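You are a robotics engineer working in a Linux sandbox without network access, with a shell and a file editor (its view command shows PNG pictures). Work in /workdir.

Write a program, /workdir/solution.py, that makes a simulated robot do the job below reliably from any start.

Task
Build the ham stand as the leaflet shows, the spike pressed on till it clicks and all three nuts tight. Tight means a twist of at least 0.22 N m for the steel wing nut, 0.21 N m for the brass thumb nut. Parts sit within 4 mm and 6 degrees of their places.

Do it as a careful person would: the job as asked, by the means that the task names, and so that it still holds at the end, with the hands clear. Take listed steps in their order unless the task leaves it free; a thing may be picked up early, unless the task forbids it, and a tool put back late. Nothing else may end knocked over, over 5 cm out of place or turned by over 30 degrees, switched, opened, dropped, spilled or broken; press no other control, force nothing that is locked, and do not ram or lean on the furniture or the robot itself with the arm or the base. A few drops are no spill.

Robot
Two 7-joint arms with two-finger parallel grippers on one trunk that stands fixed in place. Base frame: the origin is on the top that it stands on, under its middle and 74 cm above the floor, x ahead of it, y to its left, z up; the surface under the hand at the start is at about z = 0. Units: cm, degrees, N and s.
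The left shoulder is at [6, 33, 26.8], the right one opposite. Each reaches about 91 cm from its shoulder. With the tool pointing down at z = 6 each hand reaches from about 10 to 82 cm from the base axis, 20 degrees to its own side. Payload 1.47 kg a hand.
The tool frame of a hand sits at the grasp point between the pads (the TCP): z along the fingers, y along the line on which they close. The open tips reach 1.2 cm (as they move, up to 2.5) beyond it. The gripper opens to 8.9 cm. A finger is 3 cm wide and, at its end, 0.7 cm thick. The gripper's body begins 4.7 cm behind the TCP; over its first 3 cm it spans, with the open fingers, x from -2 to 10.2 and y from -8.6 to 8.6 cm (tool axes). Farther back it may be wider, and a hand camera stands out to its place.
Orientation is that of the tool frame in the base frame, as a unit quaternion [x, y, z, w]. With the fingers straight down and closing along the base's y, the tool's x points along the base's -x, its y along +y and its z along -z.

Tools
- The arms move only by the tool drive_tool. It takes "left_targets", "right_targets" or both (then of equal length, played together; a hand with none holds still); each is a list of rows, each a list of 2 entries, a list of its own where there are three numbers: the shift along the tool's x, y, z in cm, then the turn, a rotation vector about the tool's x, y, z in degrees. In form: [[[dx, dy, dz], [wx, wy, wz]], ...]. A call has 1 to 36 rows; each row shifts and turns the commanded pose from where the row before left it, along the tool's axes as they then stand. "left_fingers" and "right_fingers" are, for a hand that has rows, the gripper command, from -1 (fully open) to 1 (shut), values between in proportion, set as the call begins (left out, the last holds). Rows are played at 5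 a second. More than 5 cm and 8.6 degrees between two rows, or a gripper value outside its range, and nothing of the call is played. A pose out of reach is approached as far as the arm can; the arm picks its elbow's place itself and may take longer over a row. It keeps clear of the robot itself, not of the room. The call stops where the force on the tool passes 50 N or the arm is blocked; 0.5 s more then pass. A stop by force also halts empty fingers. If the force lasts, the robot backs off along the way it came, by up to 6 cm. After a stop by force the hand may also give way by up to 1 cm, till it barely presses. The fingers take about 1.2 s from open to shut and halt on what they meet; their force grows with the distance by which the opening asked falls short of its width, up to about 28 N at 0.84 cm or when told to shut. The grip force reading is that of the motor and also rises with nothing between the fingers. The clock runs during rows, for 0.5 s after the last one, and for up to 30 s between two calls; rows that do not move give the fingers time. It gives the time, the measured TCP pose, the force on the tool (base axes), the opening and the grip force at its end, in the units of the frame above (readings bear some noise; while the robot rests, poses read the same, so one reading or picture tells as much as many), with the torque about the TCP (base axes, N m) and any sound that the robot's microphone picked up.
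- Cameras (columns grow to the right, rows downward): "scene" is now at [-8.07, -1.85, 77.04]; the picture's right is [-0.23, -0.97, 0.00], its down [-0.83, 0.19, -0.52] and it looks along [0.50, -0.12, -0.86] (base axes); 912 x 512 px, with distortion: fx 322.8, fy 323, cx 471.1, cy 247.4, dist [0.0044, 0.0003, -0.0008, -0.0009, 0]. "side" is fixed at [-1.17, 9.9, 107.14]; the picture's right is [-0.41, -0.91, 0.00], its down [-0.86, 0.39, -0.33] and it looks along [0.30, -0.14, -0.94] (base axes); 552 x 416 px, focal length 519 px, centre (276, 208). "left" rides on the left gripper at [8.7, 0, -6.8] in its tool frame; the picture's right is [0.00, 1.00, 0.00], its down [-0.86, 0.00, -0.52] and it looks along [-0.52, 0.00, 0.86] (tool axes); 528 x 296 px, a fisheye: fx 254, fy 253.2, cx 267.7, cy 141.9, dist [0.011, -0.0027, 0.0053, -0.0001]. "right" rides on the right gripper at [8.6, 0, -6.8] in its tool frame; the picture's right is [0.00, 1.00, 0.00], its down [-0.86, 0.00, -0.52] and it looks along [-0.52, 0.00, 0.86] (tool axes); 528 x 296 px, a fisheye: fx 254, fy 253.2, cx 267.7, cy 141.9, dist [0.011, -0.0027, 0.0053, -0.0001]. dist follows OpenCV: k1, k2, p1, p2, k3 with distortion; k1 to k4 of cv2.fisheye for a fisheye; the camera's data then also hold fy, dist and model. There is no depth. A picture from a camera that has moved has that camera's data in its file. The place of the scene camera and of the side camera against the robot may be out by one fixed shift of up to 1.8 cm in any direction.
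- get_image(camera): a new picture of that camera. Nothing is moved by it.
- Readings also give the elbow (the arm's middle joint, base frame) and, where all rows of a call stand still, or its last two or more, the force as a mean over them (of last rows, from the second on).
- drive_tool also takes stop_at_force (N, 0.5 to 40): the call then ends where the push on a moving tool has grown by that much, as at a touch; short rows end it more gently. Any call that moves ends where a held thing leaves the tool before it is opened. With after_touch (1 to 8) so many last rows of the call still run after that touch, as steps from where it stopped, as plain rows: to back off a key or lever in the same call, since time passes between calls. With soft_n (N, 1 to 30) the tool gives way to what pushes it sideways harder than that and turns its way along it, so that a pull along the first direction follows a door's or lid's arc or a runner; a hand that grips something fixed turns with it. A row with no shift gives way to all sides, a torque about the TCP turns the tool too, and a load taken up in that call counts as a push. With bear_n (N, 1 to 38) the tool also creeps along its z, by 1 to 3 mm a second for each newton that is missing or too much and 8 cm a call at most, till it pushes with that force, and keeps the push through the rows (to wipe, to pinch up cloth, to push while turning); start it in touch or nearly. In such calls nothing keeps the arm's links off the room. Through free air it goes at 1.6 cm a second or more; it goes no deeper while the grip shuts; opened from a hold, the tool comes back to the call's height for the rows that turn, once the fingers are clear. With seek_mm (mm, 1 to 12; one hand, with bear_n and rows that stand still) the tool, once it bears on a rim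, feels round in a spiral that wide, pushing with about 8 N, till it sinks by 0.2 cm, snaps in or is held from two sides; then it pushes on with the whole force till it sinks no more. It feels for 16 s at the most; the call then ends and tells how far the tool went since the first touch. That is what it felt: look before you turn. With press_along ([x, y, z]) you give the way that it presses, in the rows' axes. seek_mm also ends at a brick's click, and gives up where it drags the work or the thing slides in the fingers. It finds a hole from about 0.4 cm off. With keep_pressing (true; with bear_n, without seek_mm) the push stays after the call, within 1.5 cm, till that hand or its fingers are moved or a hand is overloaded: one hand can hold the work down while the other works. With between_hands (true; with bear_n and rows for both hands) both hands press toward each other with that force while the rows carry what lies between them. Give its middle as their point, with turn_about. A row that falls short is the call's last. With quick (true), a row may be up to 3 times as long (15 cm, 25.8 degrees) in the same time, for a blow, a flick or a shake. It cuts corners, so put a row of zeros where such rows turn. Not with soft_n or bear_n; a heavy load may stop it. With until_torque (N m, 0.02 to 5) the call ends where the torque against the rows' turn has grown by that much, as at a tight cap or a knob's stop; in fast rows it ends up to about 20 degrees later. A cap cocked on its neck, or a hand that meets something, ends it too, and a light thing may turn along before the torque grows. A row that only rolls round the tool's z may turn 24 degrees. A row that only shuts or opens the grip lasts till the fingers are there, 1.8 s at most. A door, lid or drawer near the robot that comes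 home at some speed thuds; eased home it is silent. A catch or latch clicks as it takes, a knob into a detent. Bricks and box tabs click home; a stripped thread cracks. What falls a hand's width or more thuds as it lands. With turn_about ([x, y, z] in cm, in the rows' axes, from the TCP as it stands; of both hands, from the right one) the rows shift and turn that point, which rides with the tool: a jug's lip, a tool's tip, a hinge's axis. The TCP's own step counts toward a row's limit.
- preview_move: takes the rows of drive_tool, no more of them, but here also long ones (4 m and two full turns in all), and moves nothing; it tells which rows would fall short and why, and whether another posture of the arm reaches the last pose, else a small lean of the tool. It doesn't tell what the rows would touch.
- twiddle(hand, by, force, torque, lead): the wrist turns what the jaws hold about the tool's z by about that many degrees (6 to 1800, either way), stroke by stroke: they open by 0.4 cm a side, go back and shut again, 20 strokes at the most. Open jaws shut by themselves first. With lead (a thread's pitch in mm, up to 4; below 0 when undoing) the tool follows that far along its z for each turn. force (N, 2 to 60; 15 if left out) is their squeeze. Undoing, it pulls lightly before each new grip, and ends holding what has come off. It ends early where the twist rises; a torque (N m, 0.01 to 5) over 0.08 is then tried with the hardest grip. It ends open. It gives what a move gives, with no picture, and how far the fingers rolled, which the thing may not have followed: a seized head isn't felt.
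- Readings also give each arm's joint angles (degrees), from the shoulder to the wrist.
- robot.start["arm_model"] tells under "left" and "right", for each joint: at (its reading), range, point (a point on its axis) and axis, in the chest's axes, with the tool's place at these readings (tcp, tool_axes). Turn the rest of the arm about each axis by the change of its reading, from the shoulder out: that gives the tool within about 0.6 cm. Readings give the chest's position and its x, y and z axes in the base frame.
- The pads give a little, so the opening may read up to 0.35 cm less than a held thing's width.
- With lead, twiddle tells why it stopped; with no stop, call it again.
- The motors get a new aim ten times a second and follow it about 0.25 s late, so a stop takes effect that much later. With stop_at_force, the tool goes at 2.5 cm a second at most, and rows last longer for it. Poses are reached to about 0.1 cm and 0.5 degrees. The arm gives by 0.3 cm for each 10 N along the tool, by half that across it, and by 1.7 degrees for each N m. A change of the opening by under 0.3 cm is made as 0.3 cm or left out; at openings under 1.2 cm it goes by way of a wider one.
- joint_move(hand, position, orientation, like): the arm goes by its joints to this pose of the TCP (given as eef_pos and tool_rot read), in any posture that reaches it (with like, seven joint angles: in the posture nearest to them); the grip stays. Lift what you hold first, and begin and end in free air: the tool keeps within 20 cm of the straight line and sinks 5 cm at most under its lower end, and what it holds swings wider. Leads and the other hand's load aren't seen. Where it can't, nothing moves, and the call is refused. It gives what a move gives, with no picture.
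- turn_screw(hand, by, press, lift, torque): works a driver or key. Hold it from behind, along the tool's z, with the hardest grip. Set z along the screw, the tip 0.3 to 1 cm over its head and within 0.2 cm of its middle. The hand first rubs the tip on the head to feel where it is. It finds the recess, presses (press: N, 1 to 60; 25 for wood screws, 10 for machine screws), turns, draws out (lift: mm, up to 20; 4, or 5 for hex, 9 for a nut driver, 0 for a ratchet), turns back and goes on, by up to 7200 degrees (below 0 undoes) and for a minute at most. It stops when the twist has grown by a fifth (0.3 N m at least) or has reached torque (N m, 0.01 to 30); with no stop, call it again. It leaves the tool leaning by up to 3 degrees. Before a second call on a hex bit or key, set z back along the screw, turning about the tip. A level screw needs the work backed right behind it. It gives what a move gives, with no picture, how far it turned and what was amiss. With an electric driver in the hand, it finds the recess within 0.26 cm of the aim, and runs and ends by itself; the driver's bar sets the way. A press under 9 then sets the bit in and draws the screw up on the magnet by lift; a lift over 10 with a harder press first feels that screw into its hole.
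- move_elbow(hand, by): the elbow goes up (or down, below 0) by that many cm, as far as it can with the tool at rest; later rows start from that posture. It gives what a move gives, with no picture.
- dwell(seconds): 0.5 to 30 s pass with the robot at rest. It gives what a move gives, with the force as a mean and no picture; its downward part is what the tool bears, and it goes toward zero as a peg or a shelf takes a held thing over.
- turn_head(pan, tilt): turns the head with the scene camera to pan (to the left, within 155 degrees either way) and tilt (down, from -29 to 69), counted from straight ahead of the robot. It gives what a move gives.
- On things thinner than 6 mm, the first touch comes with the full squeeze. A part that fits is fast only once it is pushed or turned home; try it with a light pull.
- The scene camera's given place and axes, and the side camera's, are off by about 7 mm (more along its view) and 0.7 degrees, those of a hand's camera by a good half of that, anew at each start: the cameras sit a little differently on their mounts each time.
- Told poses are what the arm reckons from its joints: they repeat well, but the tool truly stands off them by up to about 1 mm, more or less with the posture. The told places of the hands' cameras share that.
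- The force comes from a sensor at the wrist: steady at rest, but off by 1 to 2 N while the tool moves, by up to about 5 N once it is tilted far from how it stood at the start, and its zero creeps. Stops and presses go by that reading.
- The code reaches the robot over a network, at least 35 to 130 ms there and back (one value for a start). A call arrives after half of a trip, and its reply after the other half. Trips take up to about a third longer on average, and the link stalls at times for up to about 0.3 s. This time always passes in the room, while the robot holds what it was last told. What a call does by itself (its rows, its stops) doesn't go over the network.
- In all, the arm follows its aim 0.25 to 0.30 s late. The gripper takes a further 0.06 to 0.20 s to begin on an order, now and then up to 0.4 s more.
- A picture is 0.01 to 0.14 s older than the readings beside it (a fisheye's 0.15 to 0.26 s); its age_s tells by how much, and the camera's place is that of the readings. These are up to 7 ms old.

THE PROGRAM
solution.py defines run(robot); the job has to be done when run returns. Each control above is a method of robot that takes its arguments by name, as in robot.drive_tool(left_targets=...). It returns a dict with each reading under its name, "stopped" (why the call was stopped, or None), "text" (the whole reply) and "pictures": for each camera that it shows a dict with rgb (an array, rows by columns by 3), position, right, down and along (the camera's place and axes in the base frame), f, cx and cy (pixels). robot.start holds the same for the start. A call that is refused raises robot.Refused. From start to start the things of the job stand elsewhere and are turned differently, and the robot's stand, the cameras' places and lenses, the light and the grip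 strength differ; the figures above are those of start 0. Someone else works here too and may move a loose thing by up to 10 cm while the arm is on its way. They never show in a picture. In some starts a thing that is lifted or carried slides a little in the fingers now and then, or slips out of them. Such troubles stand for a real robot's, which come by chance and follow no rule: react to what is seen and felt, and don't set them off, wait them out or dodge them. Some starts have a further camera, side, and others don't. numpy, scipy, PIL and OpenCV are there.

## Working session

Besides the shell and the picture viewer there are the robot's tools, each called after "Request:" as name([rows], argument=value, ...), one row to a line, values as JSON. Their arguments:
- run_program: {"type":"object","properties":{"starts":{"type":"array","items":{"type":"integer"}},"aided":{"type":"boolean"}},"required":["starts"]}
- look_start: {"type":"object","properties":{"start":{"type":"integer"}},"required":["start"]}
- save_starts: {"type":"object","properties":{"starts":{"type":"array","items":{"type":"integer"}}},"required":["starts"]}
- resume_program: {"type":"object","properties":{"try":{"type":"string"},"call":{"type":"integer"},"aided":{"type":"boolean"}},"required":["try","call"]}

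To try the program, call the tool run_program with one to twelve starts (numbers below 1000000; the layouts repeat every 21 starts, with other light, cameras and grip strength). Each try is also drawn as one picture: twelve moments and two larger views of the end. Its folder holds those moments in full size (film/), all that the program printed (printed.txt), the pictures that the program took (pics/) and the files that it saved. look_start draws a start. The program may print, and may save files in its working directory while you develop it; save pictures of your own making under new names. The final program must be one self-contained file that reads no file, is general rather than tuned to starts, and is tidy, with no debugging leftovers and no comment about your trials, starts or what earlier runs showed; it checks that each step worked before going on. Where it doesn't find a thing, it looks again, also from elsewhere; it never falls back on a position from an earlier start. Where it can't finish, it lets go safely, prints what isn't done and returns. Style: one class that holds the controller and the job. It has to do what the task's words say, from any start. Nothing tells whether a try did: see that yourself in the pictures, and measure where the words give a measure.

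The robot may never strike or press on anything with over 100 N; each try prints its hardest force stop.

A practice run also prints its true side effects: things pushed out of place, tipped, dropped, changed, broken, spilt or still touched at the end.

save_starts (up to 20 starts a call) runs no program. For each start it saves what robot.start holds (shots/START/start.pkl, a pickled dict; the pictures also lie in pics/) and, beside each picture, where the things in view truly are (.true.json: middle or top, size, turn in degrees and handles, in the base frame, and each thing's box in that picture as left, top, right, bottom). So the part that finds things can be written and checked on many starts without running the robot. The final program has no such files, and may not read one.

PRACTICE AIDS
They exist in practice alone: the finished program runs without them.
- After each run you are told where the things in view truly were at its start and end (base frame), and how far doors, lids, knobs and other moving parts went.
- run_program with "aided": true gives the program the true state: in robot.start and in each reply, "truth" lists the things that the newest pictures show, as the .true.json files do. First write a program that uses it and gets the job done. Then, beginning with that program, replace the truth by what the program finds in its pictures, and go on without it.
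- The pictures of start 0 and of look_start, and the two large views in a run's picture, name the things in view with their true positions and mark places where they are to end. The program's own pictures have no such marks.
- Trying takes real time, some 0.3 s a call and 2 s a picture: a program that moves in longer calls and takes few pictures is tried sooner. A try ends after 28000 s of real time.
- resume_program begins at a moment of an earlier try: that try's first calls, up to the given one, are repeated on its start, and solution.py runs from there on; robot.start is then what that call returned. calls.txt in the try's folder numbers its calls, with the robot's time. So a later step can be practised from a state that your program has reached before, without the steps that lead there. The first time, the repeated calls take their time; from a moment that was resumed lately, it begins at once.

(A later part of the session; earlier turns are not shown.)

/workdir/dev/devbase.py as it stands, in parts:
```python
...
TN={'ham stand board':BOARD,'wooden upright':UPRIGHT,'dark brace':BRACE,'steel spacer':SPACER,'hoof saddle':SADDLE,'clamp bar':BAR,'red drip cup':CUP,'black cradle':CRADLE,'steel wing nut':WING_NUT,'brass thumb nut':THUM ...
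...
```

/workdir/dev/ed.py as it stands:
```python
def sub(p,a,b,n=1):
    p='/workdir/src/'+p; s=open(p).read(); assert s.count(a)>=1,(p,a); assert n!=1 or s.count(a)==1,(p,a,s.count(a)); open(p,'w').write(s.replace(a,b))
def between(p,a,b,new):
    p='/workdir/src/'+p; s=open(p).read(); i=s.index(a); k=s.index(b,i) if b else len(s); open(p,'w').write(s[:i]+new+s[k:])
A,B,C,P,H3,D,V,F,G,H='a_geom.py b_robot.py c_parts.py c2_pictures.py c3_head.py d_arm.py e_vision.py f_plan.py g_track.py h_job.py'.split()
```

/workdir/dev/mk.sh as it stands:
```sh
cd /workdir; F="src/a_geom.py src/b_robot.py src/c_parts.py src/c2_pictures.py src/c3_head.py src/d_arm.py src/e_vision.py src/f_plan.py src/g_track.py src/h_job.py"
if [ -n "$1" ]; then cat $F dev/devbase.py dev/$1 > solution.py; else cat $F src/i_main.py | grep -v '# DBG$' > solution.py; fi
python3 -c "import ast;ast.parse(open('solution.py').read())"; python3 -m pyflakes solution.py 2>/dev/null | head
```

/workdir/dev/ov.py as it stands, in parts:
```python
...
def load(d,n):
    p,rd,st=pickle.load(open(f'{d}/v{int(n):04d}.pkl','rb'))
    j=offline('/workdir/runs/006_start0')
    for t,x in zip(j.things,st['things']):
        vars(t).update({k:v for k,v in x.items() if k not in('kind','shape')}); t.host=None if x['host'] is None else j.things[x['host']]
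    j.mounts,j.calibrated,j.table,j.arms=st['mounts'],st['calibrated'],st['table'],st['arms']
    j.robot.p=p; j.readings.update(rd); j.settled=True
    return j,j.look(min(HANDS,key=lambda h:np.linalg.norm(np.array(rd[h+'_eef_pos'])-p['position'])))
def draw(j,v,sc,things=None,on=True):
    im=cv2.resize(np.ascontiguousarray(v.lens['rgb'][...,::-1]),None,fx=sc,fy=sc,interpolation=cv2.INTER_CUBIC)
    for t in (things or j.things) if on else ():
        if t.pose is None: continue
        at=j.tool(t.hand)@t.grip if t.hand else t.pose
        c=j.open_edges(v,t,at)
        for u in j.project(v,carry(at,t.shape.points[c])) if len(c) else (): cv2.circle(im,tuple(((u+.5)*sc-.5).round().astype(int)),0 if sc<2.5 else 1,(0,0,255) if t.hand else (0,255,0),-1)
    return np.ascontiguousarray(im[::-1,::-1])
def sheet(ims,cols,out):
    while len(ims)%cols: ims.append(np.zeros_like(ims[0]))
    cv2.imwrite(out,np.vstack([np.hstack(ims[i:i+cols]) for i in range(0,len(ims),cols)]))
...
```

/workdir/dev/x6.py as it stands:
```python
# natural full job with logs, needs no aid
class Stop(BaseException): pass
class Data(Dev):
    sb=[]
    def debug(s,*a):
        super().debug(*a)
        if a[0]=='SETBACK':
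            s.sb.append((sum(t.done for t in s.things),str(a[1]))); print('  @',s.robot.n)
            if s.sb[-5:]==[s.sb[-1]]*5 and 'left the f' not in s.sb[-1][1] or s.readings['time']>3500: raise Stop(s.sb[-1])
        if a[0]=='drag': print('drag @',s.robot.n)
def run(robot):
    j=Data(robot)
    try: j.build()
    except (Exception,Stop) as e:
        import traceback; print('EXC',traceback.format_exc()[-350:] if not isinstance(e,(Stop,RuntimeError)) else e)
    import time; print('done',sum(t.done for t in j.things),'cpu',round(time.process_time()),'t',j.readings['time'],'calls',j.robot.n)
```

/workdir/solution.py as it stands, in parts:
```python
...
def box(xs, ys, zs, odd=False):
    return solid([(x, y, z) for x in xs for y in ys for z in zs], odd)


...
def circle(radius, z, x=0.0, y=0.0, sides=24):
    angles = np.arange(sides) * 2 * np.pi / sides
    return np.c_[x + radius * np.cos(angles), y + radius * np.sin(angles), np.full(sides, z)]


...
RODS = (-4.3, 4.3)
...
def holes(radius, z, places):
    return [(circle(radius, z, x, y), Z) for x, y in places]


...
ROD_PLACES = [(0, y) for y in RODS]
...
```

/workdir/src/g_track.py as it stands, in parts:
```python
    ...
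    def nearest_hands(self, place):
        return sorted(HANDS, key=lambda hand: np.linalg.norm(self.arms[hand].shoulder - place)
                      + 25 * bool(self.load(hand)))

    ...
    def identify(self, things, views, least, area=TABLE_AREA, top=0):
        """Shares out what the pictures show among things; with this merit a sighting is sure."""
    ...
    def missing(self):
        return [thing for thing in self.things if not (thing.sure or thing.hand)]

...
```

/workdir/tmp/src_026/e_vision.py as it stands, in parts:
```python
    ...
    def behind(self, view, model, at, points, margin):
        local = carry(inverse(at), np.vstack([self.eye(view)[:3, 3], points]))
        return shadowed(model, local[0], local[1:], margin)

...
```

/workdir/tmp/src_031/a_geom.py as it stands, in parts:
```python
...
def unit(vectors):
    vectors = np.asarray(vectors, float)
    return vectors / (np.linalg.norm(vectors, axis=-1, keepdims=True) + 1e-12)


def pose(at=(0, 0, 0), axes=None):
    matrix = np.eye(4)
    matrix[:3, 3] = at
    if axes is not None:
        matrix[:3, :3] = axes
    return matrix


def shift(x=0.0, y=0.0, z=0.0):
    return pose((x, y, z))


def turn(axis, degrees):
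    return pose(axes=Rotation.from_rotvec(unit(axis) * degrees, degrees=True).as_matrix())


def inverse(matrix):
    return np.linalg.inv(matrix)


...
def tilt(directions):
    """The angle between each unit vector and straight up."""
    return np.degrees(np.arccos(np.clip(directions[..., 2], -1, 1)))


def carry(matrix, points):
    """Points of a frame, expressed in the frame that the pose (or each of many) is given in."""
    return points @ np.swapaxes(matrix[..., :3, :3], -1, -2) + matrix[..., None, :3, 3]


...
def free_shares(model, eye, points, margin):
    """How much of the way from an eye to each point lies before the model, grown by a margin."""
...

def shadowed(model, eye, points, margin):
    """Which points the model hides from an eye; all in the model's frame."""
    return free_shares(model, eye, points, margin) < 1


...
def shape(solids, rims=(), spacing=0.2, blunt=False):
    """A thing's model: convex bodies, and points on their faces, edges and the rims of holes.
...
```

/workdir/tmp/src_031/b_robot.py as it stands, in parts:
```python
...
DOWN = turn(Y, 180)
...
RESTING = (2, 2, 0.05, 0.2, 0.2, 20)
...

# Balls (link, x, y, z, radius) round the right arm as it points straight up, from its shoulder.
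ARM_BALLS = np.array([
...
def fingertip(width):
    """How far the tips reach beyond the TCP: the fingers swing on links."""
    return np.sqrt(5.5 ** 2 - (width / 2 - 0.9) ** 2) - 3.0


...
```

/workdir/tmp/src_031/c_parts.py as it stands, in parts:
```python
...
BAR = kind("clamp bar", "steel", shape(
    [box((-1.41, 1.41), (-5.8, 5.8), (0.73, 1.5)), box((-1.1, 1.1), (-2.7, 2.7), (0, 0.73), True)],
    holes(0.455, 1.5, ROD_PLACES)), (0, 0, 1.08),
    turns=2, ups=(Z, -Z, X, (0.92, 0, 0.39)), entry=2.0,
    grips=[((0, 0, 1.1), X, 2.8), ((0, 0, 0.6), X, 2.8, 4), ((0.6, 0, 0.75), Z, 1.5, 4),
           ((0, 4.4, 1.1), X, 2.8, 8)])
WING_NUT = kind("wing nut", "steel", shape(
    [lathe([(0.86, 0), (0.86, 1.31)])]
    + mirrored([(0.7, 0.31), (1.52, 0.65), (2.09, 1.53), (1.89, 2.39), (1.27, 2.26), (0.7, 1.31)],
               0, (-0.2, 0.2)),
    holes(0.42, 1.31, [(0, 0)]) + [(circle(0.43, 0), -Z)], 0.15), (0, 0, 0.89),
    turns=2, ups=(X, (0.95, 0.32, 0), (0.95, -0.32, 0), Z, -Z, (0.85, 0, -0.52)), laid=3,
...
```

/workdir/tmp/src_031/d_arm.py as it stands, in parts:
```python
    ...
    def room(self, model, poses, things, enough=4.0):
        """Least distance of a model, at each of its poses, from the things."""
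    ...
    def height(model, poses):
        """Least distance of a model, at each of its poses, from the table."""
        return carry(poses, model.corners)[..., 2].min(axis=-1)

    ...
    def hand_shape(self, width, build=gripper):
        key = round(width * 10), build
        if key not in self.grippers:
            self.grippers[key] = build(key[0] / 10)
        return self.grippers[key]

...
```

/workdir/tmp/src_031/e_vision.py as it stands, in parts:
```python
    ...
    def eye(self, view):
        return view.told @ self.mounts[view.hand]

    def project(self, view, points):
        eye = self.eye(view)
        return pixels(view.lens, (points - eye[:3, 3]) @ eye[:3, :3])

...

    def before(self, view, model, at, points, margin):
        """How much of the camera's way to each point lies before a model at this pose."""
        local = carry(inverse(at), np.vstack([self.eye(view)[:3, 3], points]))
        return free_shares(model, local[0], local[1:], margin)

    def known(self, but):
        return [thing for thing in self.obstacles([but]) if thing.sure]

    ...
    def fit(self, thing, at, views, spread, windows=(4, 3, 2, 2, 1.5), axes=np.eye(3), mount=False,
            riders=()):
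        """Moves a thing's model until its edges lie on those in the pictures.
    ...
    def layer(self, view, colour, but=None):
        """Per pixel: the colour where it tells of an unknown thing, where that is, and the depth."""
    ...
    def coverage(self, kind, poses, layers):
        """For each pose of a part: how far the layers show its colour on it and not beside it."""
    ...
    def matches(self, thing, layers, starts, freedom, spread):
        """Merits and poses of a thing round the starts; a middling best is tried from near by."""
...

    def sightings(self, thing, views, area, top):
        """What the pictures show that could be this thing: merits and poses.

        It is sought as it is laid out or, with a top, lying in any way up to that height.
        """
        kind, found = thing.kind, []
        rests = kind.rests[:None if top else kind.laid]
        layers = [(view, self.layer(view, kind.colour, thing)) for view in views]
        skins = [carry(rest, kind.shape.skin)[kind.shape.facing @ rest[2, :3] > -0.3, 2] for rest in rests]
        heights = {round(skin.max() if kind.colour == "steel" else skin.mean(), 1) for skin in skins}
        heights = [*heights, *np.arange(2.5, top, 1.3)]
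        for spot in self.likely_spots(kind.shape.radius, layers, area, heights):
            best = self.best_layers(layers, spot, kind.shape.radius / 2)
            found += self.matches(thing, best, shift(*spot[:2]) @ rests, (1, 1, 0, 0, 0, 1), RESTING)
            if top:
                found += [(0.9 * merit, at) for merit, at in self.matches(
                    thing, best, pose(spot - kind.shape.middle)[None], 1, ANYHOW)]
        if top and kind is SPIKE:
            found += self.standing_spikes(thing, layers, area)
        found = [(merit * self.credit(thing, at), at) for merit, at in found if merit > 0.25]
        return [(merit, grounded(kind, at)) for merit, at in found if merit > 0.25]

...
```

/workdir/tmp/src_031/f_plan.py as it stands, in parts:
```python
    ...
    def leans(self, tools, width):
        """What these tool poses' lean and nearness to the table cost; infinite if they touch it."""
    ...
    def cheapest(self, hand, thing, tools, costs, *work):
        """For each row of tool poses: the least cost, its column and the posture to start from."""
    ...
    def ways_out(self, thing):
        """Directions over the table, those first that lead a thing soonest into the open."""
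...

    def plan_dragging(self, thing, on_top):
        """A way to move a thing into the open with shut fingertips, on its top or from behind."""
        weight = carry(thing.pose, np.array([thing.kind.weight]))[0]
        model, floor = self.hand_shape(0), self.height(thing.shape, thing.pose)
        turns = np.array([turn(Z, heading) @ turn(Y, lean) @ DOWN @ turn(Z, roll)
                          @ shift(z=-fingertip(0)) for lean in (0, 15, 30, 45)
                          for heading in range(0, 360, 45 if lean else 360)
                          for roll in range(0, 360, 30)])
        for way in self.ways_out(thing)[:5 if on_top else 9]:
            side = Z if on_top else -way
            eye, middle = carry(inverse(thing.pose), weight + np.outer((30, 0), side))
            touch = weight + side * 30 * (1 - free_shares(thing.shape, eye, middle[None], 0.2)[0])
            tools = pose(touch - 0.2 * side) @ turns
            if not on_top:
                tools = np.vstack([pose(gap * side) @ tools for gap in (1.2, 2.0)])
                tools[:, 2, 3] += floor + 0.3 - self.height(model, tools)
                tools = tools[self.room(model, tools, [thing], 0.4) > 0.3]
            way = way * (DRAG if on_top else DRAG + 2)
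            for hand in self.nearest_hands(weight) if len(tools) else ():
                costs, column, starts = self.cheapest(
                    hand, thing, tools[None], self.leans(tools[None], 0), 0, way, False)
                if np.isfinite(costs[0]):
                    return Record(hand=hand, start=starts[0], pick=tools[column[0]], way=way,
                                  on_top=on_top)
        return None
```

```bash
cd /workdir/dev; python3 - <<'E'
from ed import *
sub(A,'''def shadowed(model, eye''','''def free_way(model, at, eye, points, margin):
    """The same for a model that stands at a pose."""
    local = carry(inverse(at), np.vstack([eye, points]))
    return free_shares(model, local[0], local[1:], margin)


def shadowed(model, eye''')
between(V,"    def before(self, view","    def known",'''    def before(self, view, model, at, points, margin):
        """How much of the camera's way to each point lies before a model at this pose."""
        return free_way(model, at, self.eye(view)[:3, 3], points, margin)

''')
sub(V,'''    def sightings(self, thing, views, area, top):''','''    def floor_under(self, spot, but):
        """The height of the table, or of whatever on it lies under a spot."""
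        return (spot[2] + 1) * (1 - min(free_way(thing.shape, thing.pose, spot + Z, spot * (1, 1, 0), 0)[0]
                                        for thing in self.known(but) or [but]))

    def sightings(self, thing, views, area, top):''')
sub(V,'''            found += self.matches(thing, best, shift(*spot[:2]) @ rests, (1, 1, 0, 0, 0, 1), RESTING)
''','''            for floor in {0, self.floor_under(spot, thing) if top else 0}:
                found += self.matches(thing, best, shift(*spot[:2], floor) @ rests,
                                      (1, 1, 0, 0, 0, 1), RESTING)
''')
sub(V,'''        return (spot[2] + 1) * (1 - min(free_way(thing.shape, thing.pose, spot + Z, spot * (1, 1, 0), 0)[0]
                                        for thing in self.known(but) or [but]))
''','''        shares = [free_way(thing.shape, thing.pose, spot + Z, spot * (1, 1, 0), 0)
                  for thing in self.known(but)]
        return (spot[2] + 1) * (1 - np.min(shares, initial=1))
''')
sub(F,'''            eye, middle = carry(inverse(thing.pose), weight + np.outer((30, 0), side))
            touch = weight + side * 30 * (1 - free_shares(thing.shape, eye, middle[None], 0.2)[0])
''','''            free = free_way(thing.shape, thing.pose, weight + 30 * side, weight, 0.2)[0]
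            touch = weight + 30 * (1 - free) * side
''')
E
cd ..; bash dev/mk.sh x6.py; cd dev; grep -n "found clamp\|DROP clamp" ../runs/033_start*/log.txt | wc -l; cat > t48.py <<'E'
# replay every close inspection of a run for one kind: print the best sightings against the truth
from ov import *
import time,re,sys
def episodes(d,name):
    n=0; pics=[]; out=[]
    for l in open(d+'/log.txt'):
        if l[:1].isdigit():
            n=int(l.split()[0])
            if 'get_image' in l: pics.append(n)
        elif l.startswith('   # found '+name) and n>80: out.append((pics[-4:],l.split()[2+len(name.split())]))
    return out
kind={k.name:k for k in TN.values()}[sys.argv[1]]
for run in sys.argv[2:]:
    d='/workdir/runs/'+run
    for ns,was in episodes(d,kind.name):
        j,_=load(d,ns[-1]); views=[load(d,n)[1] for n in ns if ns[-1]-n<22]
        th=next((t for t in j.missing() if t.kind is kind),None)
        if th is None: continue
        tr=[t for n in ns for t in (pickle.load(open(f'{d}/v{n:04d}.pkl','rb'))[2].get('truth') or []) if TN.get(t['name']) is kind]
        place=carry(th.pose,th.shape.middle[None])[0]; t=time.time()
        f=sorted(j.sightings(th,views,(place[:2]-16,place[:2]+16),max(place[2]+4,9)),key=lambda m:-m[0])
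        s=''
        for m,at in f[:2]:
            c=carry(at,th.shape.middle[None])[0]; e=min([np.linalg.norm(c-t['centre']) for t in tr],default=-1)
            s+=f' | {m:.2f} e{e:.1f} t{tilt(at[:3,2]):.0f} h{j.height(th.shape,at):.1f}'
        print(run,ns[-1],len(views),'was',was,s,f'{time.time()-t:.0f}s',flush=True)
E
cat par2.sh; bash par2.sh t48.py "'clamp bar' 033_start15 033_start9" "'clamp bar' 033_start1 033_start7"
```

```text
28
# par2.sh script "args a" "args b"
export OMP_NUM_THREADS=1 OPENBLAS_NUM_THREADS=1; cd /workdir/dev; set -f
(python3 $1 $2 > ../tmp/a.txt 2>&1 & python3 $1 $3 > ../tmp/b.txt 2>&1; wait); cat ../tmp/a.txt ../tmp/b.txt
Traceback (most recent call last):
  File "/workdir/dev/t48.py", line 12, in <module>
    kind={k.name:k for k in TN.values()}[sys.argv[1]]
         ~~~~~~~~~~~~~~~~~~~~~~~~~~~~~~~^^^^^^^^^^^^^
KeyError: "'clamp"
Traceback (most recent call last):
  File "/workdir/dev/t48.py", line 12, in <module>
    kind={k.name:k for k in TN.values()}[sys.argv[1]]
         ~~~~~~~~~~~~~~~~~~~~~~~~~~~~~~~^^^^^^^^^^^^^
KeyError: "'clamp"
```

```bash
cd /workdir/dev; sed -i 's/\[sys.argv\[1\]\]/[sys.argv[1].replace("_"," ")]/' t48.py; bash par2.sh t48.py "clamp_bar 033_start15 033_start9" "clamp_bar 033_start1 033_start7"
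```

```text
033_start15 1060 4 was 0.32  | 0.55 e8.4 t180 h3.1 | 0.55 e8.4 t179 h3.1 5s
033_start15 1106 4 was 0.40  | 0.61 e0.1 t179 h3.1 | 0.61 e0.1 t179 h3.1 5s
033_start15 1208 4 was 0.53  | 0.62 e0.1 t180 h3.1 | 0.62 e0.1 t180 h3.1 5s
033_start15 1352 4 was 0.60  | 0.67 e0.1 t180 h3.1 | 0.66 e0.1 t180 h3.1 5s
033_start15 1422 4 was 0.50  | 0.62 e0.1 t180 h3.1 | 0.62 e0.1 t180 h3.1 5s
033_start9 757 4 was 0.61  | 0.61 e0.2 t180 h0.0 | 0.61 e0.2 t180 h0.0 4s
033_start1 1326 4 was 0.45  | 0.55 e6.1 t180 h0.0 | 0.55 e6.1 t180 h0.0 5s
033_start1 1374 4 was 0.61  | 0.62 e6.1 t180 h0.0 | 0.62 e6.1 t180 h0.0 5s
033_start1 1401 4 was 0.56  | 0.56 e0.1 t180 h0.0 | 0.56 e0.1 t180 h0.0 5s
033_start1 1450 4 was 0.63  | 0.63 e0.1 t180 h0.0 | 0.63 e0.1 t180 h0.0 5s
033_start1 1473 4 was 0.59  | 0.58 e0.1 t180 h0.0 | 0.58 e0.1 t180 h0.0 5s
033_start1 1519 4 was 0.62  | 0.65 e0.1 t180 h0.0 | 0.65 e0.1 t180 h0.0 5s
033_start1 1565 4 was 0.80  | 0.80 e0.2 t0 h-0.0 | 0.72 e0.2 t0 h0.0 2s
033_start7 909 4 was 0.66  | 0.66 e34.6 t180 h0.0 | 0.66 e34.6 t180 h0.0 6s
033_start7 937 4 was 0.62  | 0.62 e0.2 t180 h0.0 | 0.62 e0.2 t180 h0.0 5s
033_start7 977 4 was 0.81  | 0.81 e0.1 t0 h0.0 | 0.73 e0.1 t0 h-0.0 1s
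```

```bash
cd /workdir/dev; cat > t49.py <<'E'
from ov import *
ims=[]
for run,ns in (('033_start15',(1048,1051,1054,1060)),('033_start1',None)):
    d='/workdir/runs/'+run
    if ns is None: ns=[n for n in sorted(int(x[-8:-4]) for x in glob.glob(d+'/v0*.pkl')+glob.glob(d+'/v1*.pkl')) if n<=1401][-4:]
    j,_=load(d,ns[-1]); views=[load(d,n)[1] for n in ns]; th=j.things[12]
    place=carry(th.pose,th.shape.middle[None])[0]
    f=sorted(j.sightings(th,views,(place[:2]-16,place[:2]+16),max(place[2]+4,9)),key=lambda m:-m[0]); m,at=f[0]
    layers=[(v,j.layer(v,'steel',th)) for v in views]
    print(m,carry(at,th.shape.middle[None])[0],'colour',[j.coverage(BAR,at[None],[l])[0].round(2) for l in layers],'edges',[round(j.fit(th,at,[v],RESTING,(1.5,))[1],2) for v in views])
    th.pose=at
    for v,l in layers[:3]:
        u=j.project(v,carry(at,th.shape.middle[None]))[0]; im=draw(j,v,3,[th])[::-1,::-1]; x,y=(u*3).astype(int); x=np.clip(x,240,im.shape[1]-240); y=np.clip(y,170,im.shape[0]-170)
        ims.append(np.ascontiguousarray(im[y-170:y+170,x-240:x+240][::-1,::-1]))
sheet(ims,3,'/workdir/tmp/a.png')
E
python3 t49.py
```

```text
0.5463139452055673 [31.03  0.    3.94] colour [np.float64(0.41), np.float64(0.54), np.float64(0.37), np.float64(0.0)] edges [np.float32(0.48), np.float32(1.0), np.float32(0.59), 0.0]
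0.5567081939131734 [8.37 2.06 0.75] colour [np.float64(0.43), np.float64(0.52), np.float64(0.54), np.float64(0.4)] edges [np.float32(0.58), np.float32(0.6), np.float32(0.49), np.float32(0.54)]
```

View /workdir/tmp/a.png

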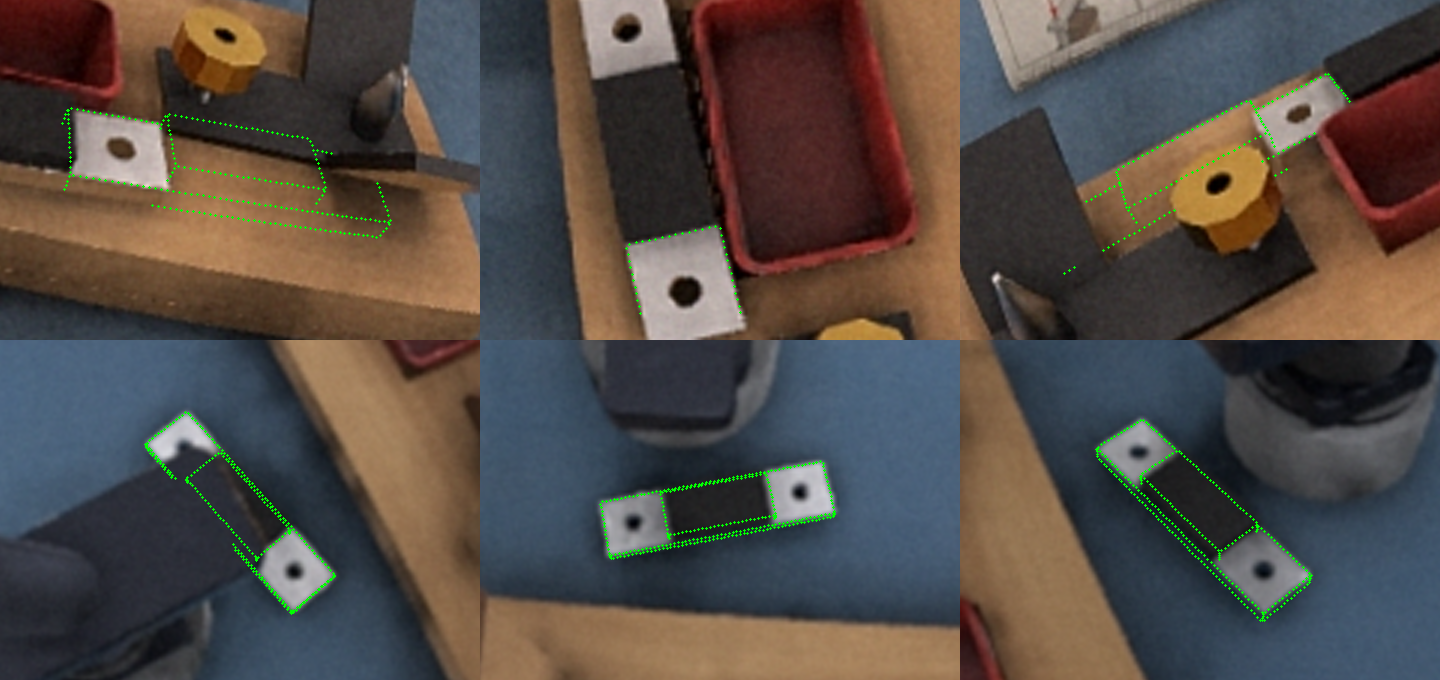

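```bash
cd /workdir/dev; cat > t50.py <<'E'
from ov import *
from solution import kind as mk
cases=[]
for run,last in (('033_start15',1352),('033_start1',1450),('033_start9',757),('033_start7',937)):
    d='/workdir/runs/'+run
    ns=[n for n in sorted(int(x[-8:-4]) for x in glob.glob(d+'/v[01]*.pkl')) if n<=last][-4:]
    j,_=load(d,ns[-1]); views=[load(d,n)[1] for n in ns]; th=j.things[12]
    place=carry(th.pose,th.shape.middle[None])[0]
    m,at=max(j.sightings(th,views,(place[:2]-16,place[:2]+16),max(place[2]+4,9)),key=lambda m:m[0]); cases.append((j,views,th,at))
for w,l in ((1.1,2.7),(1.2,2.7),(1.3,2.7),(1.41,2.7),(1.3,2.85),(1.3,2.55)):
    sh=shape([box((-1.41, 1.41), (-5.8, 5.8), (0.73, 1.5)), box((-w, w), (-l, l), (0, 0.73), True)],holes(0.455, 1.5, ROD_PLACES)+[(circle(0.455,0.73,0,y),-Z) for y in RODS])
    K=mk('clamp bar','steel',sh,(0,0,1.08),turns=2); out=[]
    for j,views,th,at in cases:
        th.shape,th.kind=sh,K
        a,e=j.fit(th,at,views,RESTING); out.append((e,j.coverage(K,a[None],[(v,j.layer(v,'steel',th)) for v in views])[0]))
    print(w,l,np.array(out).T.round(2).tolist())
E
python3 t50.py
```

```text
1.1 2.7 [[0.68, 0.61, 0.66, 0.62], [0.73, 0.7, 0.61, 0.7]]
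1.2 2.7 [[0.69, 0.63, 0.69, 0.66], [0.74, 0.71, 0.61, 0.71]]
1.3 2.7 [[0.79, 0.66, 0.79, 0.75], [0.74, 0.75, 0.62, 0.71]]
1.41 2.7 [[0.8, 0.7, 0.79, 0.76], [0.77, 0.79, 0.65, 0.76]]
1.3 2.85 [[0.78, 0.64, 0.76, 0.76], [0.76, 0.75, 0.63, 0.71]]
1.3 2.55 [[0.86, 0.72, 0.81, 0.83], [0.73, 0.72, 0.6, 0.67]]
```

```bash
cd /workdir/dev; sed -i 's/^for w,l in .*/for w,l in ((1.41,2.55),(1.41,2.45),(1.41,2.35),(1.35,2.5),(1.35,2.6)):/' t50.py; python3 t50.py
```

```text
1.41 2.55 [[0.9, 0.76, 0.82, 0.85], [0.75, 0.75, 0.63, 0.71]]
1.41 2.45 [[0.85, 0.74, 0.8, 0.78], [0.74, 0.73, 0.6, 0.68]]
1.41 2.35 [[0.81, 0.69, 0.76, 0.76], [0.73, 0.73, 0.6, 0.69]]
1.35 2.5 [[0.87, 0.72, 0.83, 0.83], [0.73, 0.74, 0.61, 0.67]]
1.35 2.6 [[0.89, 0.73, 0.83, 0.85], [0.74, 0.77, 0.64, 0.71]]
```

```bash
cd /workdir/dev; python3 - <<'E'
from ed import *
sub(C,'''    [box((-1.41, 1.41), (-5.8, 5.8), (0.73, 1.5)), box((-1.1, 1.1), (-2.7, 2.7), (0, 0.73), True)],
    holes(0.455, 1.5, ROD_PLACES)), (0, 0, 1.08),
    turns=2, ups=(Z, -Z, X, (0.92, 0, 0.39)), entry=2.0,''','''    [box((-1.41, 1.41), (-5.8, 5.8), (0.73, 1.5)), box((-1.4, 1.4), (-2.6, 2.6), (0, 0.73), True)],
    holes(0.455, 1.5, ROD_PLACES) + [(circle(0.455, 0.73, 0, y), -Z) for y in RODS]), (0, 0, 1.08),
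    turns=2, ups=(Z, -Z, X), entry=2.0,''')
E
cd ..; bash dev/mk.sh x6.py; cd dev; bash par2.sh t48.py "clamp_bar 033_start15 033_start9" "clamp_bar 033_start1 033_start7"; python3 -c "
from off import *
print([(round(a),round(b,1)) for a,b,c in BAR.stances])"; grep -h "found clamp" ../runs/0[23]*/log.txt | awk '{print $0}' | sed 's/.*\] \[/[/' | tr -s ' ' | sort | uniq -c | sort -rn | awk '$0!~/ 1\. *\]/' | head -20
```

```text
033_start15 1060 4 was 0.32  | 0.84 e0.2 t180 h3.1 | 0.83 e0.2 t180 h3.1 4s
033_start15 1106 4 was 0.40  | 0.78 e0.1 t180 h3.1 | 0.78 e0.1 t180 h3.1 5s
033_start15 1208 4 was 0.53  | 0.79 e0.1 t180 h3.1 | 0.79 e0.1 t180 h3.1 4s
033_start15 1352 4 was 0.60  | 0.82 e0.1 t180 h3.1 | 0.81 e0.2 t180 h3.1 4s
033_start15 1422 4 was 0.50  | 0.77 e0.1 t180 h3.0 | 0.74 e0.1 t180 h3.0 4s
033_start9 757 4 was 0.61  | 0.73 e0.2 t180 h0.0 | 0.45 e6.1 t180 h0.0 4s
033_start1 1326 4 was 0.45  | 0.48 e9.3 t180 h0.0 | 0.48 e9.3 t180 h0.0 5s
033_start1 1374 4 was 0.61  | 0.72 e6.1 t180 h0.0 | 0.72 e6.1 t180 h0.0 4s
033_start1 1401 4 was 0.56  | 0.68 e0.1 t180 h0.0 | 0.67 e0.1 t180 h0.0 5s
033_start1 1450 4 was 0.63  | 0.77 e0.1 t180 h0.0 | 0.56 e6.1 t180 h0.0 5s
033_start1 1473 4 was 0.59  | 0.69 e0.1 t180 h0.0 | 0.69 e0.1 t180 h0.0 5s
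033_start1 1519 4 was 0.62  | 0.80 e0.1 t180 h0.0 | 0.71 e0.2 t180 h0.0 4s
033_start1 1565 4 was 0.80  | 0.84 e0.2 t0 h0.0 | 0.75 e0.2 t0 h0.0 2s
033_start7 909 4 was 0.66  | 0.79 e34.6 t180 h0.0 | 0.34 e34.0 t180 h0.0 5s
033_start7 937 4 was 0.62  | 0.79 e0.2 t180 h0.0 | 0.78 e0.2 t180 h0.0 4s
033_start7 977 4 was 0.81  | 0.88 e0.1 t0 h0.0 | 0.64 e0.4 t180 h0.4 2s
[(0, np.float64(0.0)), (0, np.float64(0.6)), (0, np.float64(1.3)), (0, np.float64(1.9)), (0, np.float64(2.5)), (0, np.float64(3.1)), (0, np.float64(3.8)), (0, np.float64(4.4)), (0, np.float64(5.0)), (90, np.float64(0.0)), (180, np.float64(5.0)), (180, np.float64(4.4)), (180, np.float64(3.8)), (180, np.float64(3.1)), (180, np.float64(2.5)), (180, np.float64(1.9)), (180, np.float64(1.3)), (180, np.float64(0.6)), (180, np.float64(0.0)), (180, np.float64(0.6)), (180, np.float64(1.3)), (180, np.float64(1.9)), (180, np.float64(2.5)), (180, np.float64(3.1)), (180, np.float64(3.8)), (180, np.float64(4.4)), (180, np.float64(5.0)), (90, np.float64(0.0)), (0, np.float64(5.0)), (0, np.float64(4.4)), (0, np.float64(3.8)), (0, np.float64(3.1)), (0, np.float64(2.5)), (0, np.float64(1.9)), (0, np.float64(1.3)), (0, np.float64(0.6)), (0, np.float64(0.0)), (0, np.float64(0.6)), (0, np.float64(1.2)), (0, np.float64(1.9)), (0, np.float64(2.5)), (0, np.float64(3.1)), (0, np.float64(3.8)), (0, np.float64(4.4)), (0, np.float64(5.0)), (90, np.float64(3.1)), (90, np.float64(2.5)), (90, np.float64(1.9)), (90, np.float64(1.2)), (90, np.float64(0.6)), (90, np.float64(0.0)), (90, np.float64(0.6)), (180, np.float64(5.0)), (180, np.float64(4.4)), (180, np.float64(3.8)), (180, np.float64(3.1)), (180, np.float64(2.5)), (180, np.float64(1.9)), (180, np.float64(1.3)), (180, np.float64(0.6)), (180, np.float64(0.0)), (180, np.float64(0.6)), (180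, np.float64(1.3)), (180, np.float64(1.9)), (180, np.float64(2.5)), (180, np.float64(3.1)), (180, np.float64(3.8)), (180, np.float64(4.4)), (180, np.float64(5.0)), (90, np.float64(0.6)), (90, np.float64(0.0)), (90, np.float64(0.6)), (90, np.float64(1.2)), (90, np.float64(1.9)), (90, np.float64(2.5)), (90, np.float64(3.1)), (0, np.float64(5.0)), (0, np.float64(4.4)), (0, np.float64(3.8)), (0, np.float64(3.1)), (0, np.float64(2.5)), (0, np.float64(1.9)), (0, np.float64(1.2)), (0, np.float64(0.6))]
      5 [ 0. -0. -1.] 0.0
      3 [-0. 0. -1.] 0.0
      1 [0.59 0.81 0.06] 1.2
      1 [0.2 0.9 0.39] 0.8
      1 [-1. 0. 0.08] 3.1
      1 [-0. -0. -1.] 0.0
      1 [ 1. 0. -0.08] 3.1
      1 [ 0.01 -0. -1. ] 3.1
      1 [ 0. 0. -1.] 0.0
      1  # found clamp bar 0.92 [40.79 26.44 -0.01] 1.0
      1  # found clamp bar 0.92 [38.99 34.71 -0.01] 1.0
      1  # found clamp bar 0.91 [48.92 20.12 -0.01] 1.0
      1  # found clamp bar 0.91 [44.39 46.54 -0.07] 1.0
      1  # found clamp bar 0.91 [44.39 46.53 -0.09] 1.0
      1  # found clamp bar 0.90 [48.89 20.12 -0.01] 1.0
      1  # found clamp bar 0.90 [42.04 35.3 0.02] 1.0
      1  # found clamp bar 0.90 [41.46 31.36 -0.02] 1.0
      1  # found clamp bar 0.89 [73.5 59.96 -0.03] 1.0
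      1  # found clamp bar 0.89 [42.03 35.33 0.05] 1.0
      1  # found clamp bar 0.89 [41.47 31.35 -0.02] 1.0
```

```bash
cd /workdir/dev; sed -i 's/^kind={k.name.*/kinds=[{k.name:k for k in TN.values()}[a.replace("_"," ")] for a in sys.argv[1].split(",")]/; s/^for run in sys.argv\[2:\]:/for run,kind in product(sys.argv[2:],kinds):/; s/print(run,ns\[-1\]/print(run,kind.name[:5],ns[-1]/; s/        if th is None: continue/        if th is None or float(was)>0.66: continue/' t48.py; sed -i '2i from itertools import product' t48.py; K=brass_thumb_nut,brace,wing_nut,spike,saddle,upright; bash par2.sh t48.py "$K 033_start15 033_start9 033_start4 033_start12 033_start7" "$K 033_start1"
```

```text
033_start15 brace 479 4 was 0.59  | 0.58 e1.5 t102 h0.0 | 0.58 e1.4 t101 h0.1 3s
033_start9 wing  868 4 was 0.65  | 0.65 e0.1 t121 h0.0 | 0.65 e0.1 t121 h0.0 2s
033_start4 wing  1070 4 was 0.44  | 0.40 e1.1 t121 h-0.1 | 0.39 e1.1 t121 h-0.1 9s
033_start4 wing  1121 4 was 0.57  | 0.47 e0.2 t0 h-0.0 | 0.45 e0.2 t0 h-0.0 9s
033_start4 spike 144 4 was 0.64  | 0.69 e0.2 t90 h0.0 | 0.68 e0.1 t90 h0.0 10s
033_start12 uprig 442 4 was 0.35  | 0.78 e0.2 t0 h3.3 | 0.64 e0.2 t0 h3.3 6s
033_start1 brass 326 4 was 0.52  | 0.49 e0.3 t42 h-0.2 | 0.49 e0.3 t42 h-0.3 2s
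033_start1 brass 374 4 was 0.51  | 0.52 e0.7 t128 h-0.3 | 0.52 e0.7 t134 h-0.2 2s
033_start1 brass 420 4 was 0.65  | 0.65 e0.0 t0 h0.0 | 0.56 e0.7 t177 h0.6 2s
033_start1 brace 678 4 was 0.58  | 0.63 e0.1 t10 h2.6 | 0.63 e0.1 t10 h2.6 3s
033_start1 brace 727 4 was 0.45  | 0.53 e0.2 t2 h2.9 | 0.52 e0.2 t2 h2.9 3s
033_start1 brace 779 4 was 0.40  | 0.53 e0.3 t2 h3.0 | 0.52 e0.3 t2 h3.0 3s
033_start1 wing  1643 4 was 0.54  | 0.51 e1.0 t0 h0.0 | 0.50 e0.8 t0 h-0.0 2s
033_start1 wing  1690 4 was 0.52  | 0.52 e0.6 t0 h0.0 | 0.51 e0.6 t0 h-0.0 2s
033_start1 wing  1762 4 was 0.55  | 0.62 e0.8 t57 h0.2 | 0.60 e0.4 t58 h-0.2 2s
033_start1 wing  1807 4 was 0.62  | 0.59 e0.7 t0 h0.0 | 0.59 e0.6 t0 h0.0 2s
033_start1 wing  1821 4 was 0.56  | 0.55 e0.8 t121 h0.1 | 0.54 e0.8 t121 h0.1 2s
033_start1 wing  1862 4 was 0.60  | 0.58 e0.8 t0 h0.0 | 0.58 e0.8 t121 h0.0 2s
033_start1 wing  1898 4 was 0.54  | 0.55 e0.7 t0 h-0.0 | 0.53 e0.7 t0 h0.0 2s
033_start1 spike 147 4 was 0.59  | 0.59 e0.1 t111 h0.0 | 0.59 e0.1 t111 h0.0 10s
033_start1 spike 195 4 was 0.57  | 0.58 e0.1 t111 h0.0 | 0.57 e0.1 t111 h0.0 9s
033_start1 saddl 1006 4 was 0.55  | 0.79 e0.2 t0 h0.0 | 0.41 e2.4 t0 h0.0 4s
```

```bash
cd /workdir/dev; cat > t51.py <<'E'
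# t51 kind:run:last ... : best sighting drawn on its three best views
from ov import *
ims=[]
for a in sys.argv[1:]:
    name,run,last=a.split(':'); kind={k.name:k for k in TN.values()}[name.replace('_',' ')]; d='/workdir/runs/'+run
    ns=[n for n in sorted(int(x[-8:-4]) for x in glob.glob(d+'/v[01]*.pkl')) if n<=int(last)][-4:]
    j,_=load(d,ns[-1]); views=[load(d,n)[1] for n in ns]; th=next(t for t in j.missing() if t.kind is kind)
    place=carry(th.pose,th.shape.middle[None])[0]
    m,at=max(j.sightings(th,views,(place[:2]-16,place[:2]+16),max(place[2]+4,9)),key=lambda m:m[0])
    layers=[(v,j.layer(v,kind.colour,th)) for v in views]
    print(a,round(m,2),carry(at,th.shape.middle[None])[0],'colour',np.array([j.coverage(kind,at[None],[l])[0] for l in layers]),'edges',np.array([j.fit(th,at,[v],RESTING,(1.5,))[1] for v in views]))
    th.pose=at; sc=3 if kind.shape.radius<3 else 1.6
    for v,l in layers:
        u=j.project(v,carry(at,th.shape.middle[None]))[0]; im=draw(j,v,sc,[th])[::-1,::-1]; x,y=(u*sc).astype(int); x=np.clip(x,160,im.shape[1]-160); y=np.clip(y,110,im.shape[0]-110)
        ims.append(np.ascontiguousarray(im[y-110:y+110,x-160:x+160][::-1,::-1]))
sheet(ims,4,'/workdir/tmp/a.png')
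E
python3 t51.py brace:033_start15:479 wing_nut:033_start4:1070 brass_thumb_nut:033_start1:326 brace:033_start1:727 spike:033_start1:147
```

```text
brace:033_start15:479 0.58 [39.8  -1.44  1.23] colour [0.54 0.66 0.6  0.61] edges [0.62 0.61 0.69 0.55]
wing_nut:033_start4:1070 0.4 [16.66 -0.22  0.72] colour [-0.   -0.02  0.69  0.4 ] edges [0.25 0.3  0.34 0.3 ]
brass_thumb_nut:033_start1:326 0.49 [48.22  7.87  1.02] colour [0.39 0.22 0.01 0.31] edges [0.42 0.43 0.36 0.49]
brace:033_start1:727 0.53 [21.49 -0.96  7.54] colour [0.51 0.32 0.57 0.  ] edges [0.4  0.26 0.77 0.  ]
spike:033_start1:147 0.59 [34.14  5.54  0.7 ] colour [0.15 0.61 0.75 0.06] edges [0.8  0.63 0.7  0.8 ]
```

View /workdir/tmp/a.png

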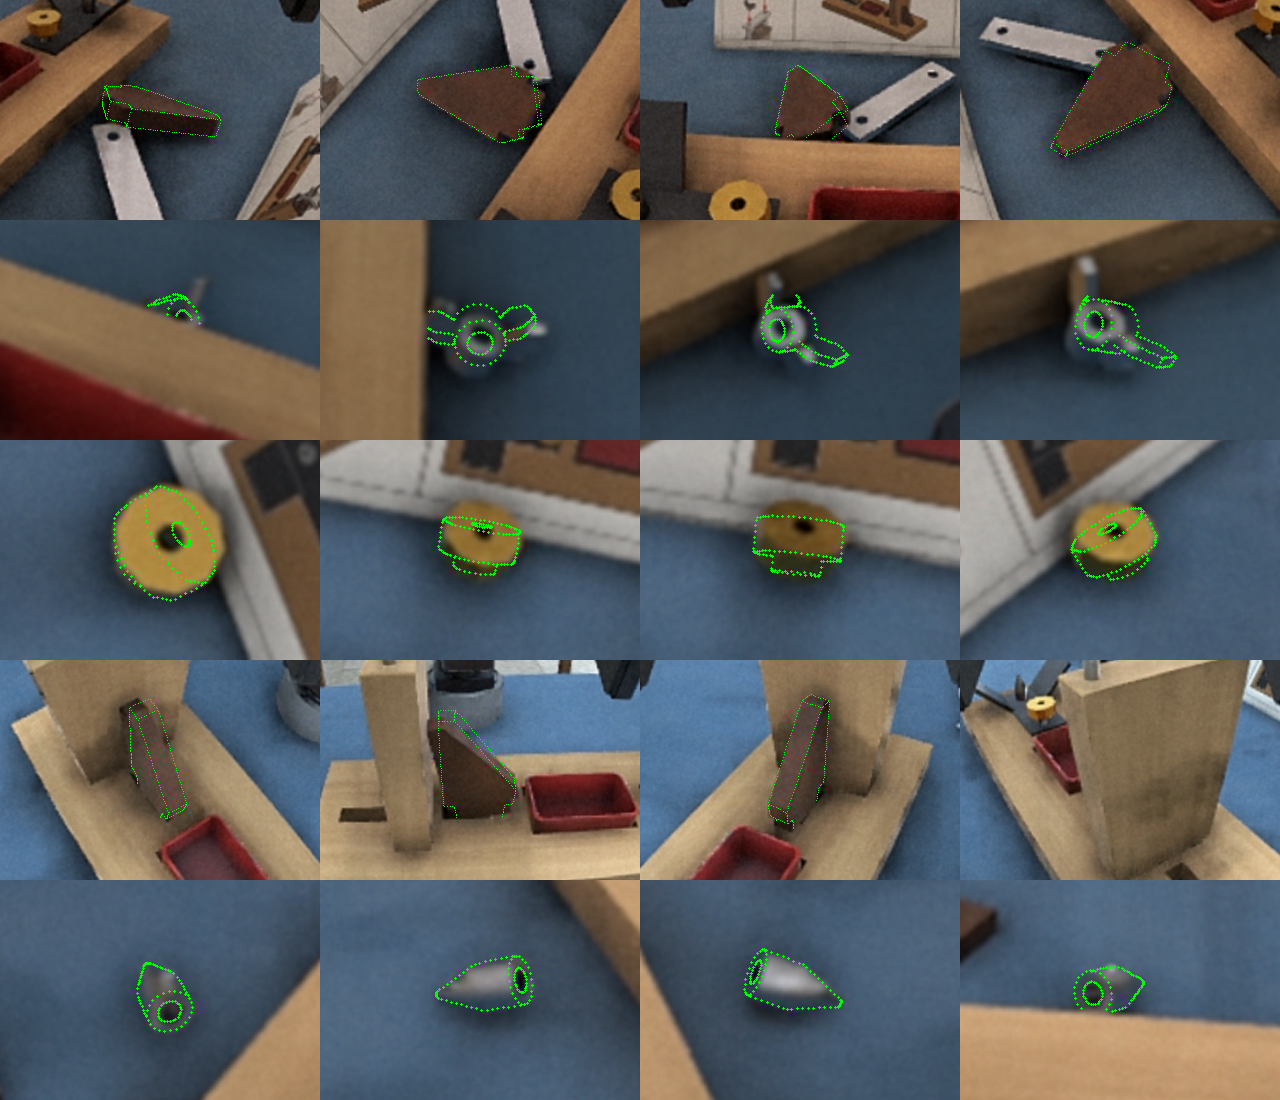

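```bash
cd /workdir/dev; python3 - <<'E'
from ed import *
between(F,"    def plan_dragging",None,'''    def plan_dragging(self, thing, way, on_top):
        """How to move a thing along a way with shut fingertips, on its top or from behind."""
        weight = carry(thing.pose, np.array([thing.kind.weight]))[0]
        model, side = self.hand_shape(0), Z if on_top else -unit(way)
        free = free_way(thing.shape, thing.pose, weight + 30 * side, weight, 0.2)[0]
        tools = pose(weight + (30 * (1 - free) - 0.2) * side) @ LEANS @ shift(z=-fingertip(0))
        if not on_top:
            tools = np.vstack([pose(gap * side) @ tools for gap in (1.2, 2.0)])
            tools[:, 2, 3] += self.height(thing.shape, thing.pose) + 0.3 - self.height(model, tools)
            tools = tools[self.room(model, tools, [thing], 0.4) > 0.3]
        askew = 3 * np.abs(tools[:, :3, 0] @ unit(way))
        for hand in self.nearest_hands(weight) if len(tools) else ():
            costs, column, starts = self.cheapest(
                hand, thing, tools[None], self.leans(tools[None], 0) + askew, 0, way, False)
            if np.isfinite(costs[0]):
                return Record(hand=hand, start=starts[0], pick=tools[column[0]], way=way,
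                              on_top=on_top)
        return None
''')
sub(B,'''# Balls (link, x, y''','''# Turns of the tool, pointing down or leaning to any side.
LEANS = np.array([turn(Z, heading) @ turn(Y, lean) @ DOWN @ turn(Z, roll)
                  for lean in (0, 15, 30, 45, 60) for heading in range(0, 360, 45 if lean else 360)
                  for roll in range(0, 360, 30)])
# Balls (link, x, y''')
E
cd ..; bash dev/mk.sh x6.py; cd dev; cat > t44.py <<'E'
from ov import *
import time
for a in sys.argv[1:]:
    run,n=a.split(':'); n=int(n); d='/workdir/runs/'+run; j,v=load(d,n)
    found=[l for l in open(d+'/log.txt') if l.startswith('   # found') or l.startswith(f'{n} ')]; k=[l.startswith(f'{n} ') for l in found].index(True)
    th=min([t for t in j.things if t.kind is WING_NUT],key=lambda t:t.pose[0,3]) if '_start1' in run and n>1500 else [t for t in j.things if not t.sure and t.pose is not None][0]
    if not th.sure:
        views=[load(d,m)[1] for m in sorted(int(x[-8:-4]) for x in glob.glob(d+'/v[01]*.pkl')) if n-20<m<=n][-4:]; p=carry(th.pose,th.shape.middle[None])[0]; j.identify([th],views,0.4,(p[:2]-16,p[:2]+16),9)
    print(a,th.kind.name,carry(th.pose,th.shape.middle[None])[0],th.pose[2,:3]); t=time.time()
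    for way in j.ways_out(th)[:9]:
        print('  ',way[:2],[(lambda p:p and (p.hand[0],round(tilt(-p.pick[:3,2]))))(j.plan_dragging(th,way*L,top)) for L,top in((8,False),(5,False),(4,True))])
    print(round(time.time()-t))
E
bash par2.sh t44.py "033_start1:1592 033_start1:1609 033_start1:1735" "033_start1:1374 033_start15:1352 033_start1:1450" | grep -v "^   #"
```

```text
033_start1:1592 wing nut [ 10.03 -24.63   0.87] [ 0.95 -0.33  0.  ]
   [0.38 0.92] [None, None, ('r', 60)]
   [0.71 0.71] [None, None, ('r', 60)]
   [0. 1.] [None, None, ('r', 30)]
   [0.92 0.38] [None, None, ('r', 60)]
   [-0.38  0.92] [None, None, ('r', 45)]
   [1. 0.] [('r', 30), ('r', 30), ('r', 60)]
   [-0.71  0.71] [None, None, ('r', 30)]
   [ 0.92 -0.38] [None, ('r', 30), ('r', 30)]
   [-0.92  0.38] [('r', 60), ('r', 60), ('r', 45)]
25
033_start1:1609 wing nut [ 12.78 -25.91   0.87] [ 0.95 -0.33  0.  ]
   [0.71 0.71] [None, None, ('r', 45)]
   [0.92 0.38] [None, None, ('r', 60)]
   [0.38 0.92] [None, None, ('r', 45)]
   [1. 0.] [None, None, ('r', 60)]
   [0. 1.] [None, None, ('r', 45)]
   [ 0.92 -0.38] [('r', 30), None, ('r', 45)]
   [-0.38  0.92] [None, None, ('r', 45)]
   [ 0.71 -0.71] [None, ('l', 30), ('r', 30)]
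   [-0.71  0.71] [('r', 60), ('r', 60), ('r', 45)]
27
033_start1:1735 wing nut [ 13.98 -28.78   0.87] [ 0.95 -0.33  0.  ]
   [0.92 0.38] [None, None, None]
   [0.71 0.71] [None, None, None]
   [1. 0.] [None, None, None]
   [0.38 0.92] [None, None, None]
   [ 0.92 -0.38] [None, None, None]
   [0. 1.] [None, None, None]
   [ 0.71 -0.71] [None, None, None]
   [-0.38  0.92] [('r', 60), ('r', 60), None]
   [ 0.38 -0.92] [('r', 60), ('r', 60), None]
30
033_start1:1374 clamp bar [ 8.26 -0.92  0.75] [-0.  0. -1.]
   [0. 1.] [None, ('l', 15), ('r', 15)]
   [-0.38  0.92] [('l', 30), ('l', 15), ('r', 30)]
   [0.71 0.71] [None, None, ('r', 30)]
   [0.38 0.92] [None, None, ('r', 30)]
   [-0.71  0.71] [None, None, None]
   [0.92 0.38] [None, None, ('r', 15)]
   [-0.92  0.38] [None, None, None]
   [1. 0.] [None, None, None]
   [-1.  0.] [None, None, None]
26
033_start15:1352 clamp bar [31.56 -8.38  3.86] [ 0.  0. -1.]
   [1. 0.] [('r', 60), ('r', 60), ('r', 15)]
   [0.92 0.38] [('r', 60), ('r', 60), ('r', 15)]
   [0. 1.] [('r', 30), ('r', 30), ('r', 15)]
   [ 0.92 -0.38] [('r', 60), ('r', 60), ('r', 15)]
   [0.38 0.92] [('r', 60), ('r', 60), ('r', 15)]
   [0.71 0.71] [('r', 60), ('r', 60), ('r', 15)]
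   [-0.38  0.92] [('r', 30), ('r', 30), ('r', 15)]
   [ 0.71 -0.71] [('r', 60), ('r', 60), ('r', 15)]
   [ 0.38 -0.92] [('r', 60), ('r', 60), ('r', 15)]
11
033_start1:1450 clamp bar [8.35 2.05 0.75] [ 0.  0. -1.]
   [0.71 0.71] [None, None, ('l', 15)]
   [0. 1.] [('l', 15), ('l', 15), ('l', 15)]
   [0.38 0.92] [None, None, ('l', 15)]
   [-0.38  0.92] [('r', 30), ('l', 30), ('l', 15)]
   [-0.71  0.71] [('l', 30), None, ('l', 15)]
   [0.92 0.38] [None, None, ('l', 0)]
   [-0.92  0.38] [None, None, None]
   [1. 0.] [None, None, None]
   [-1.  0.] [None, None, None]
23
```

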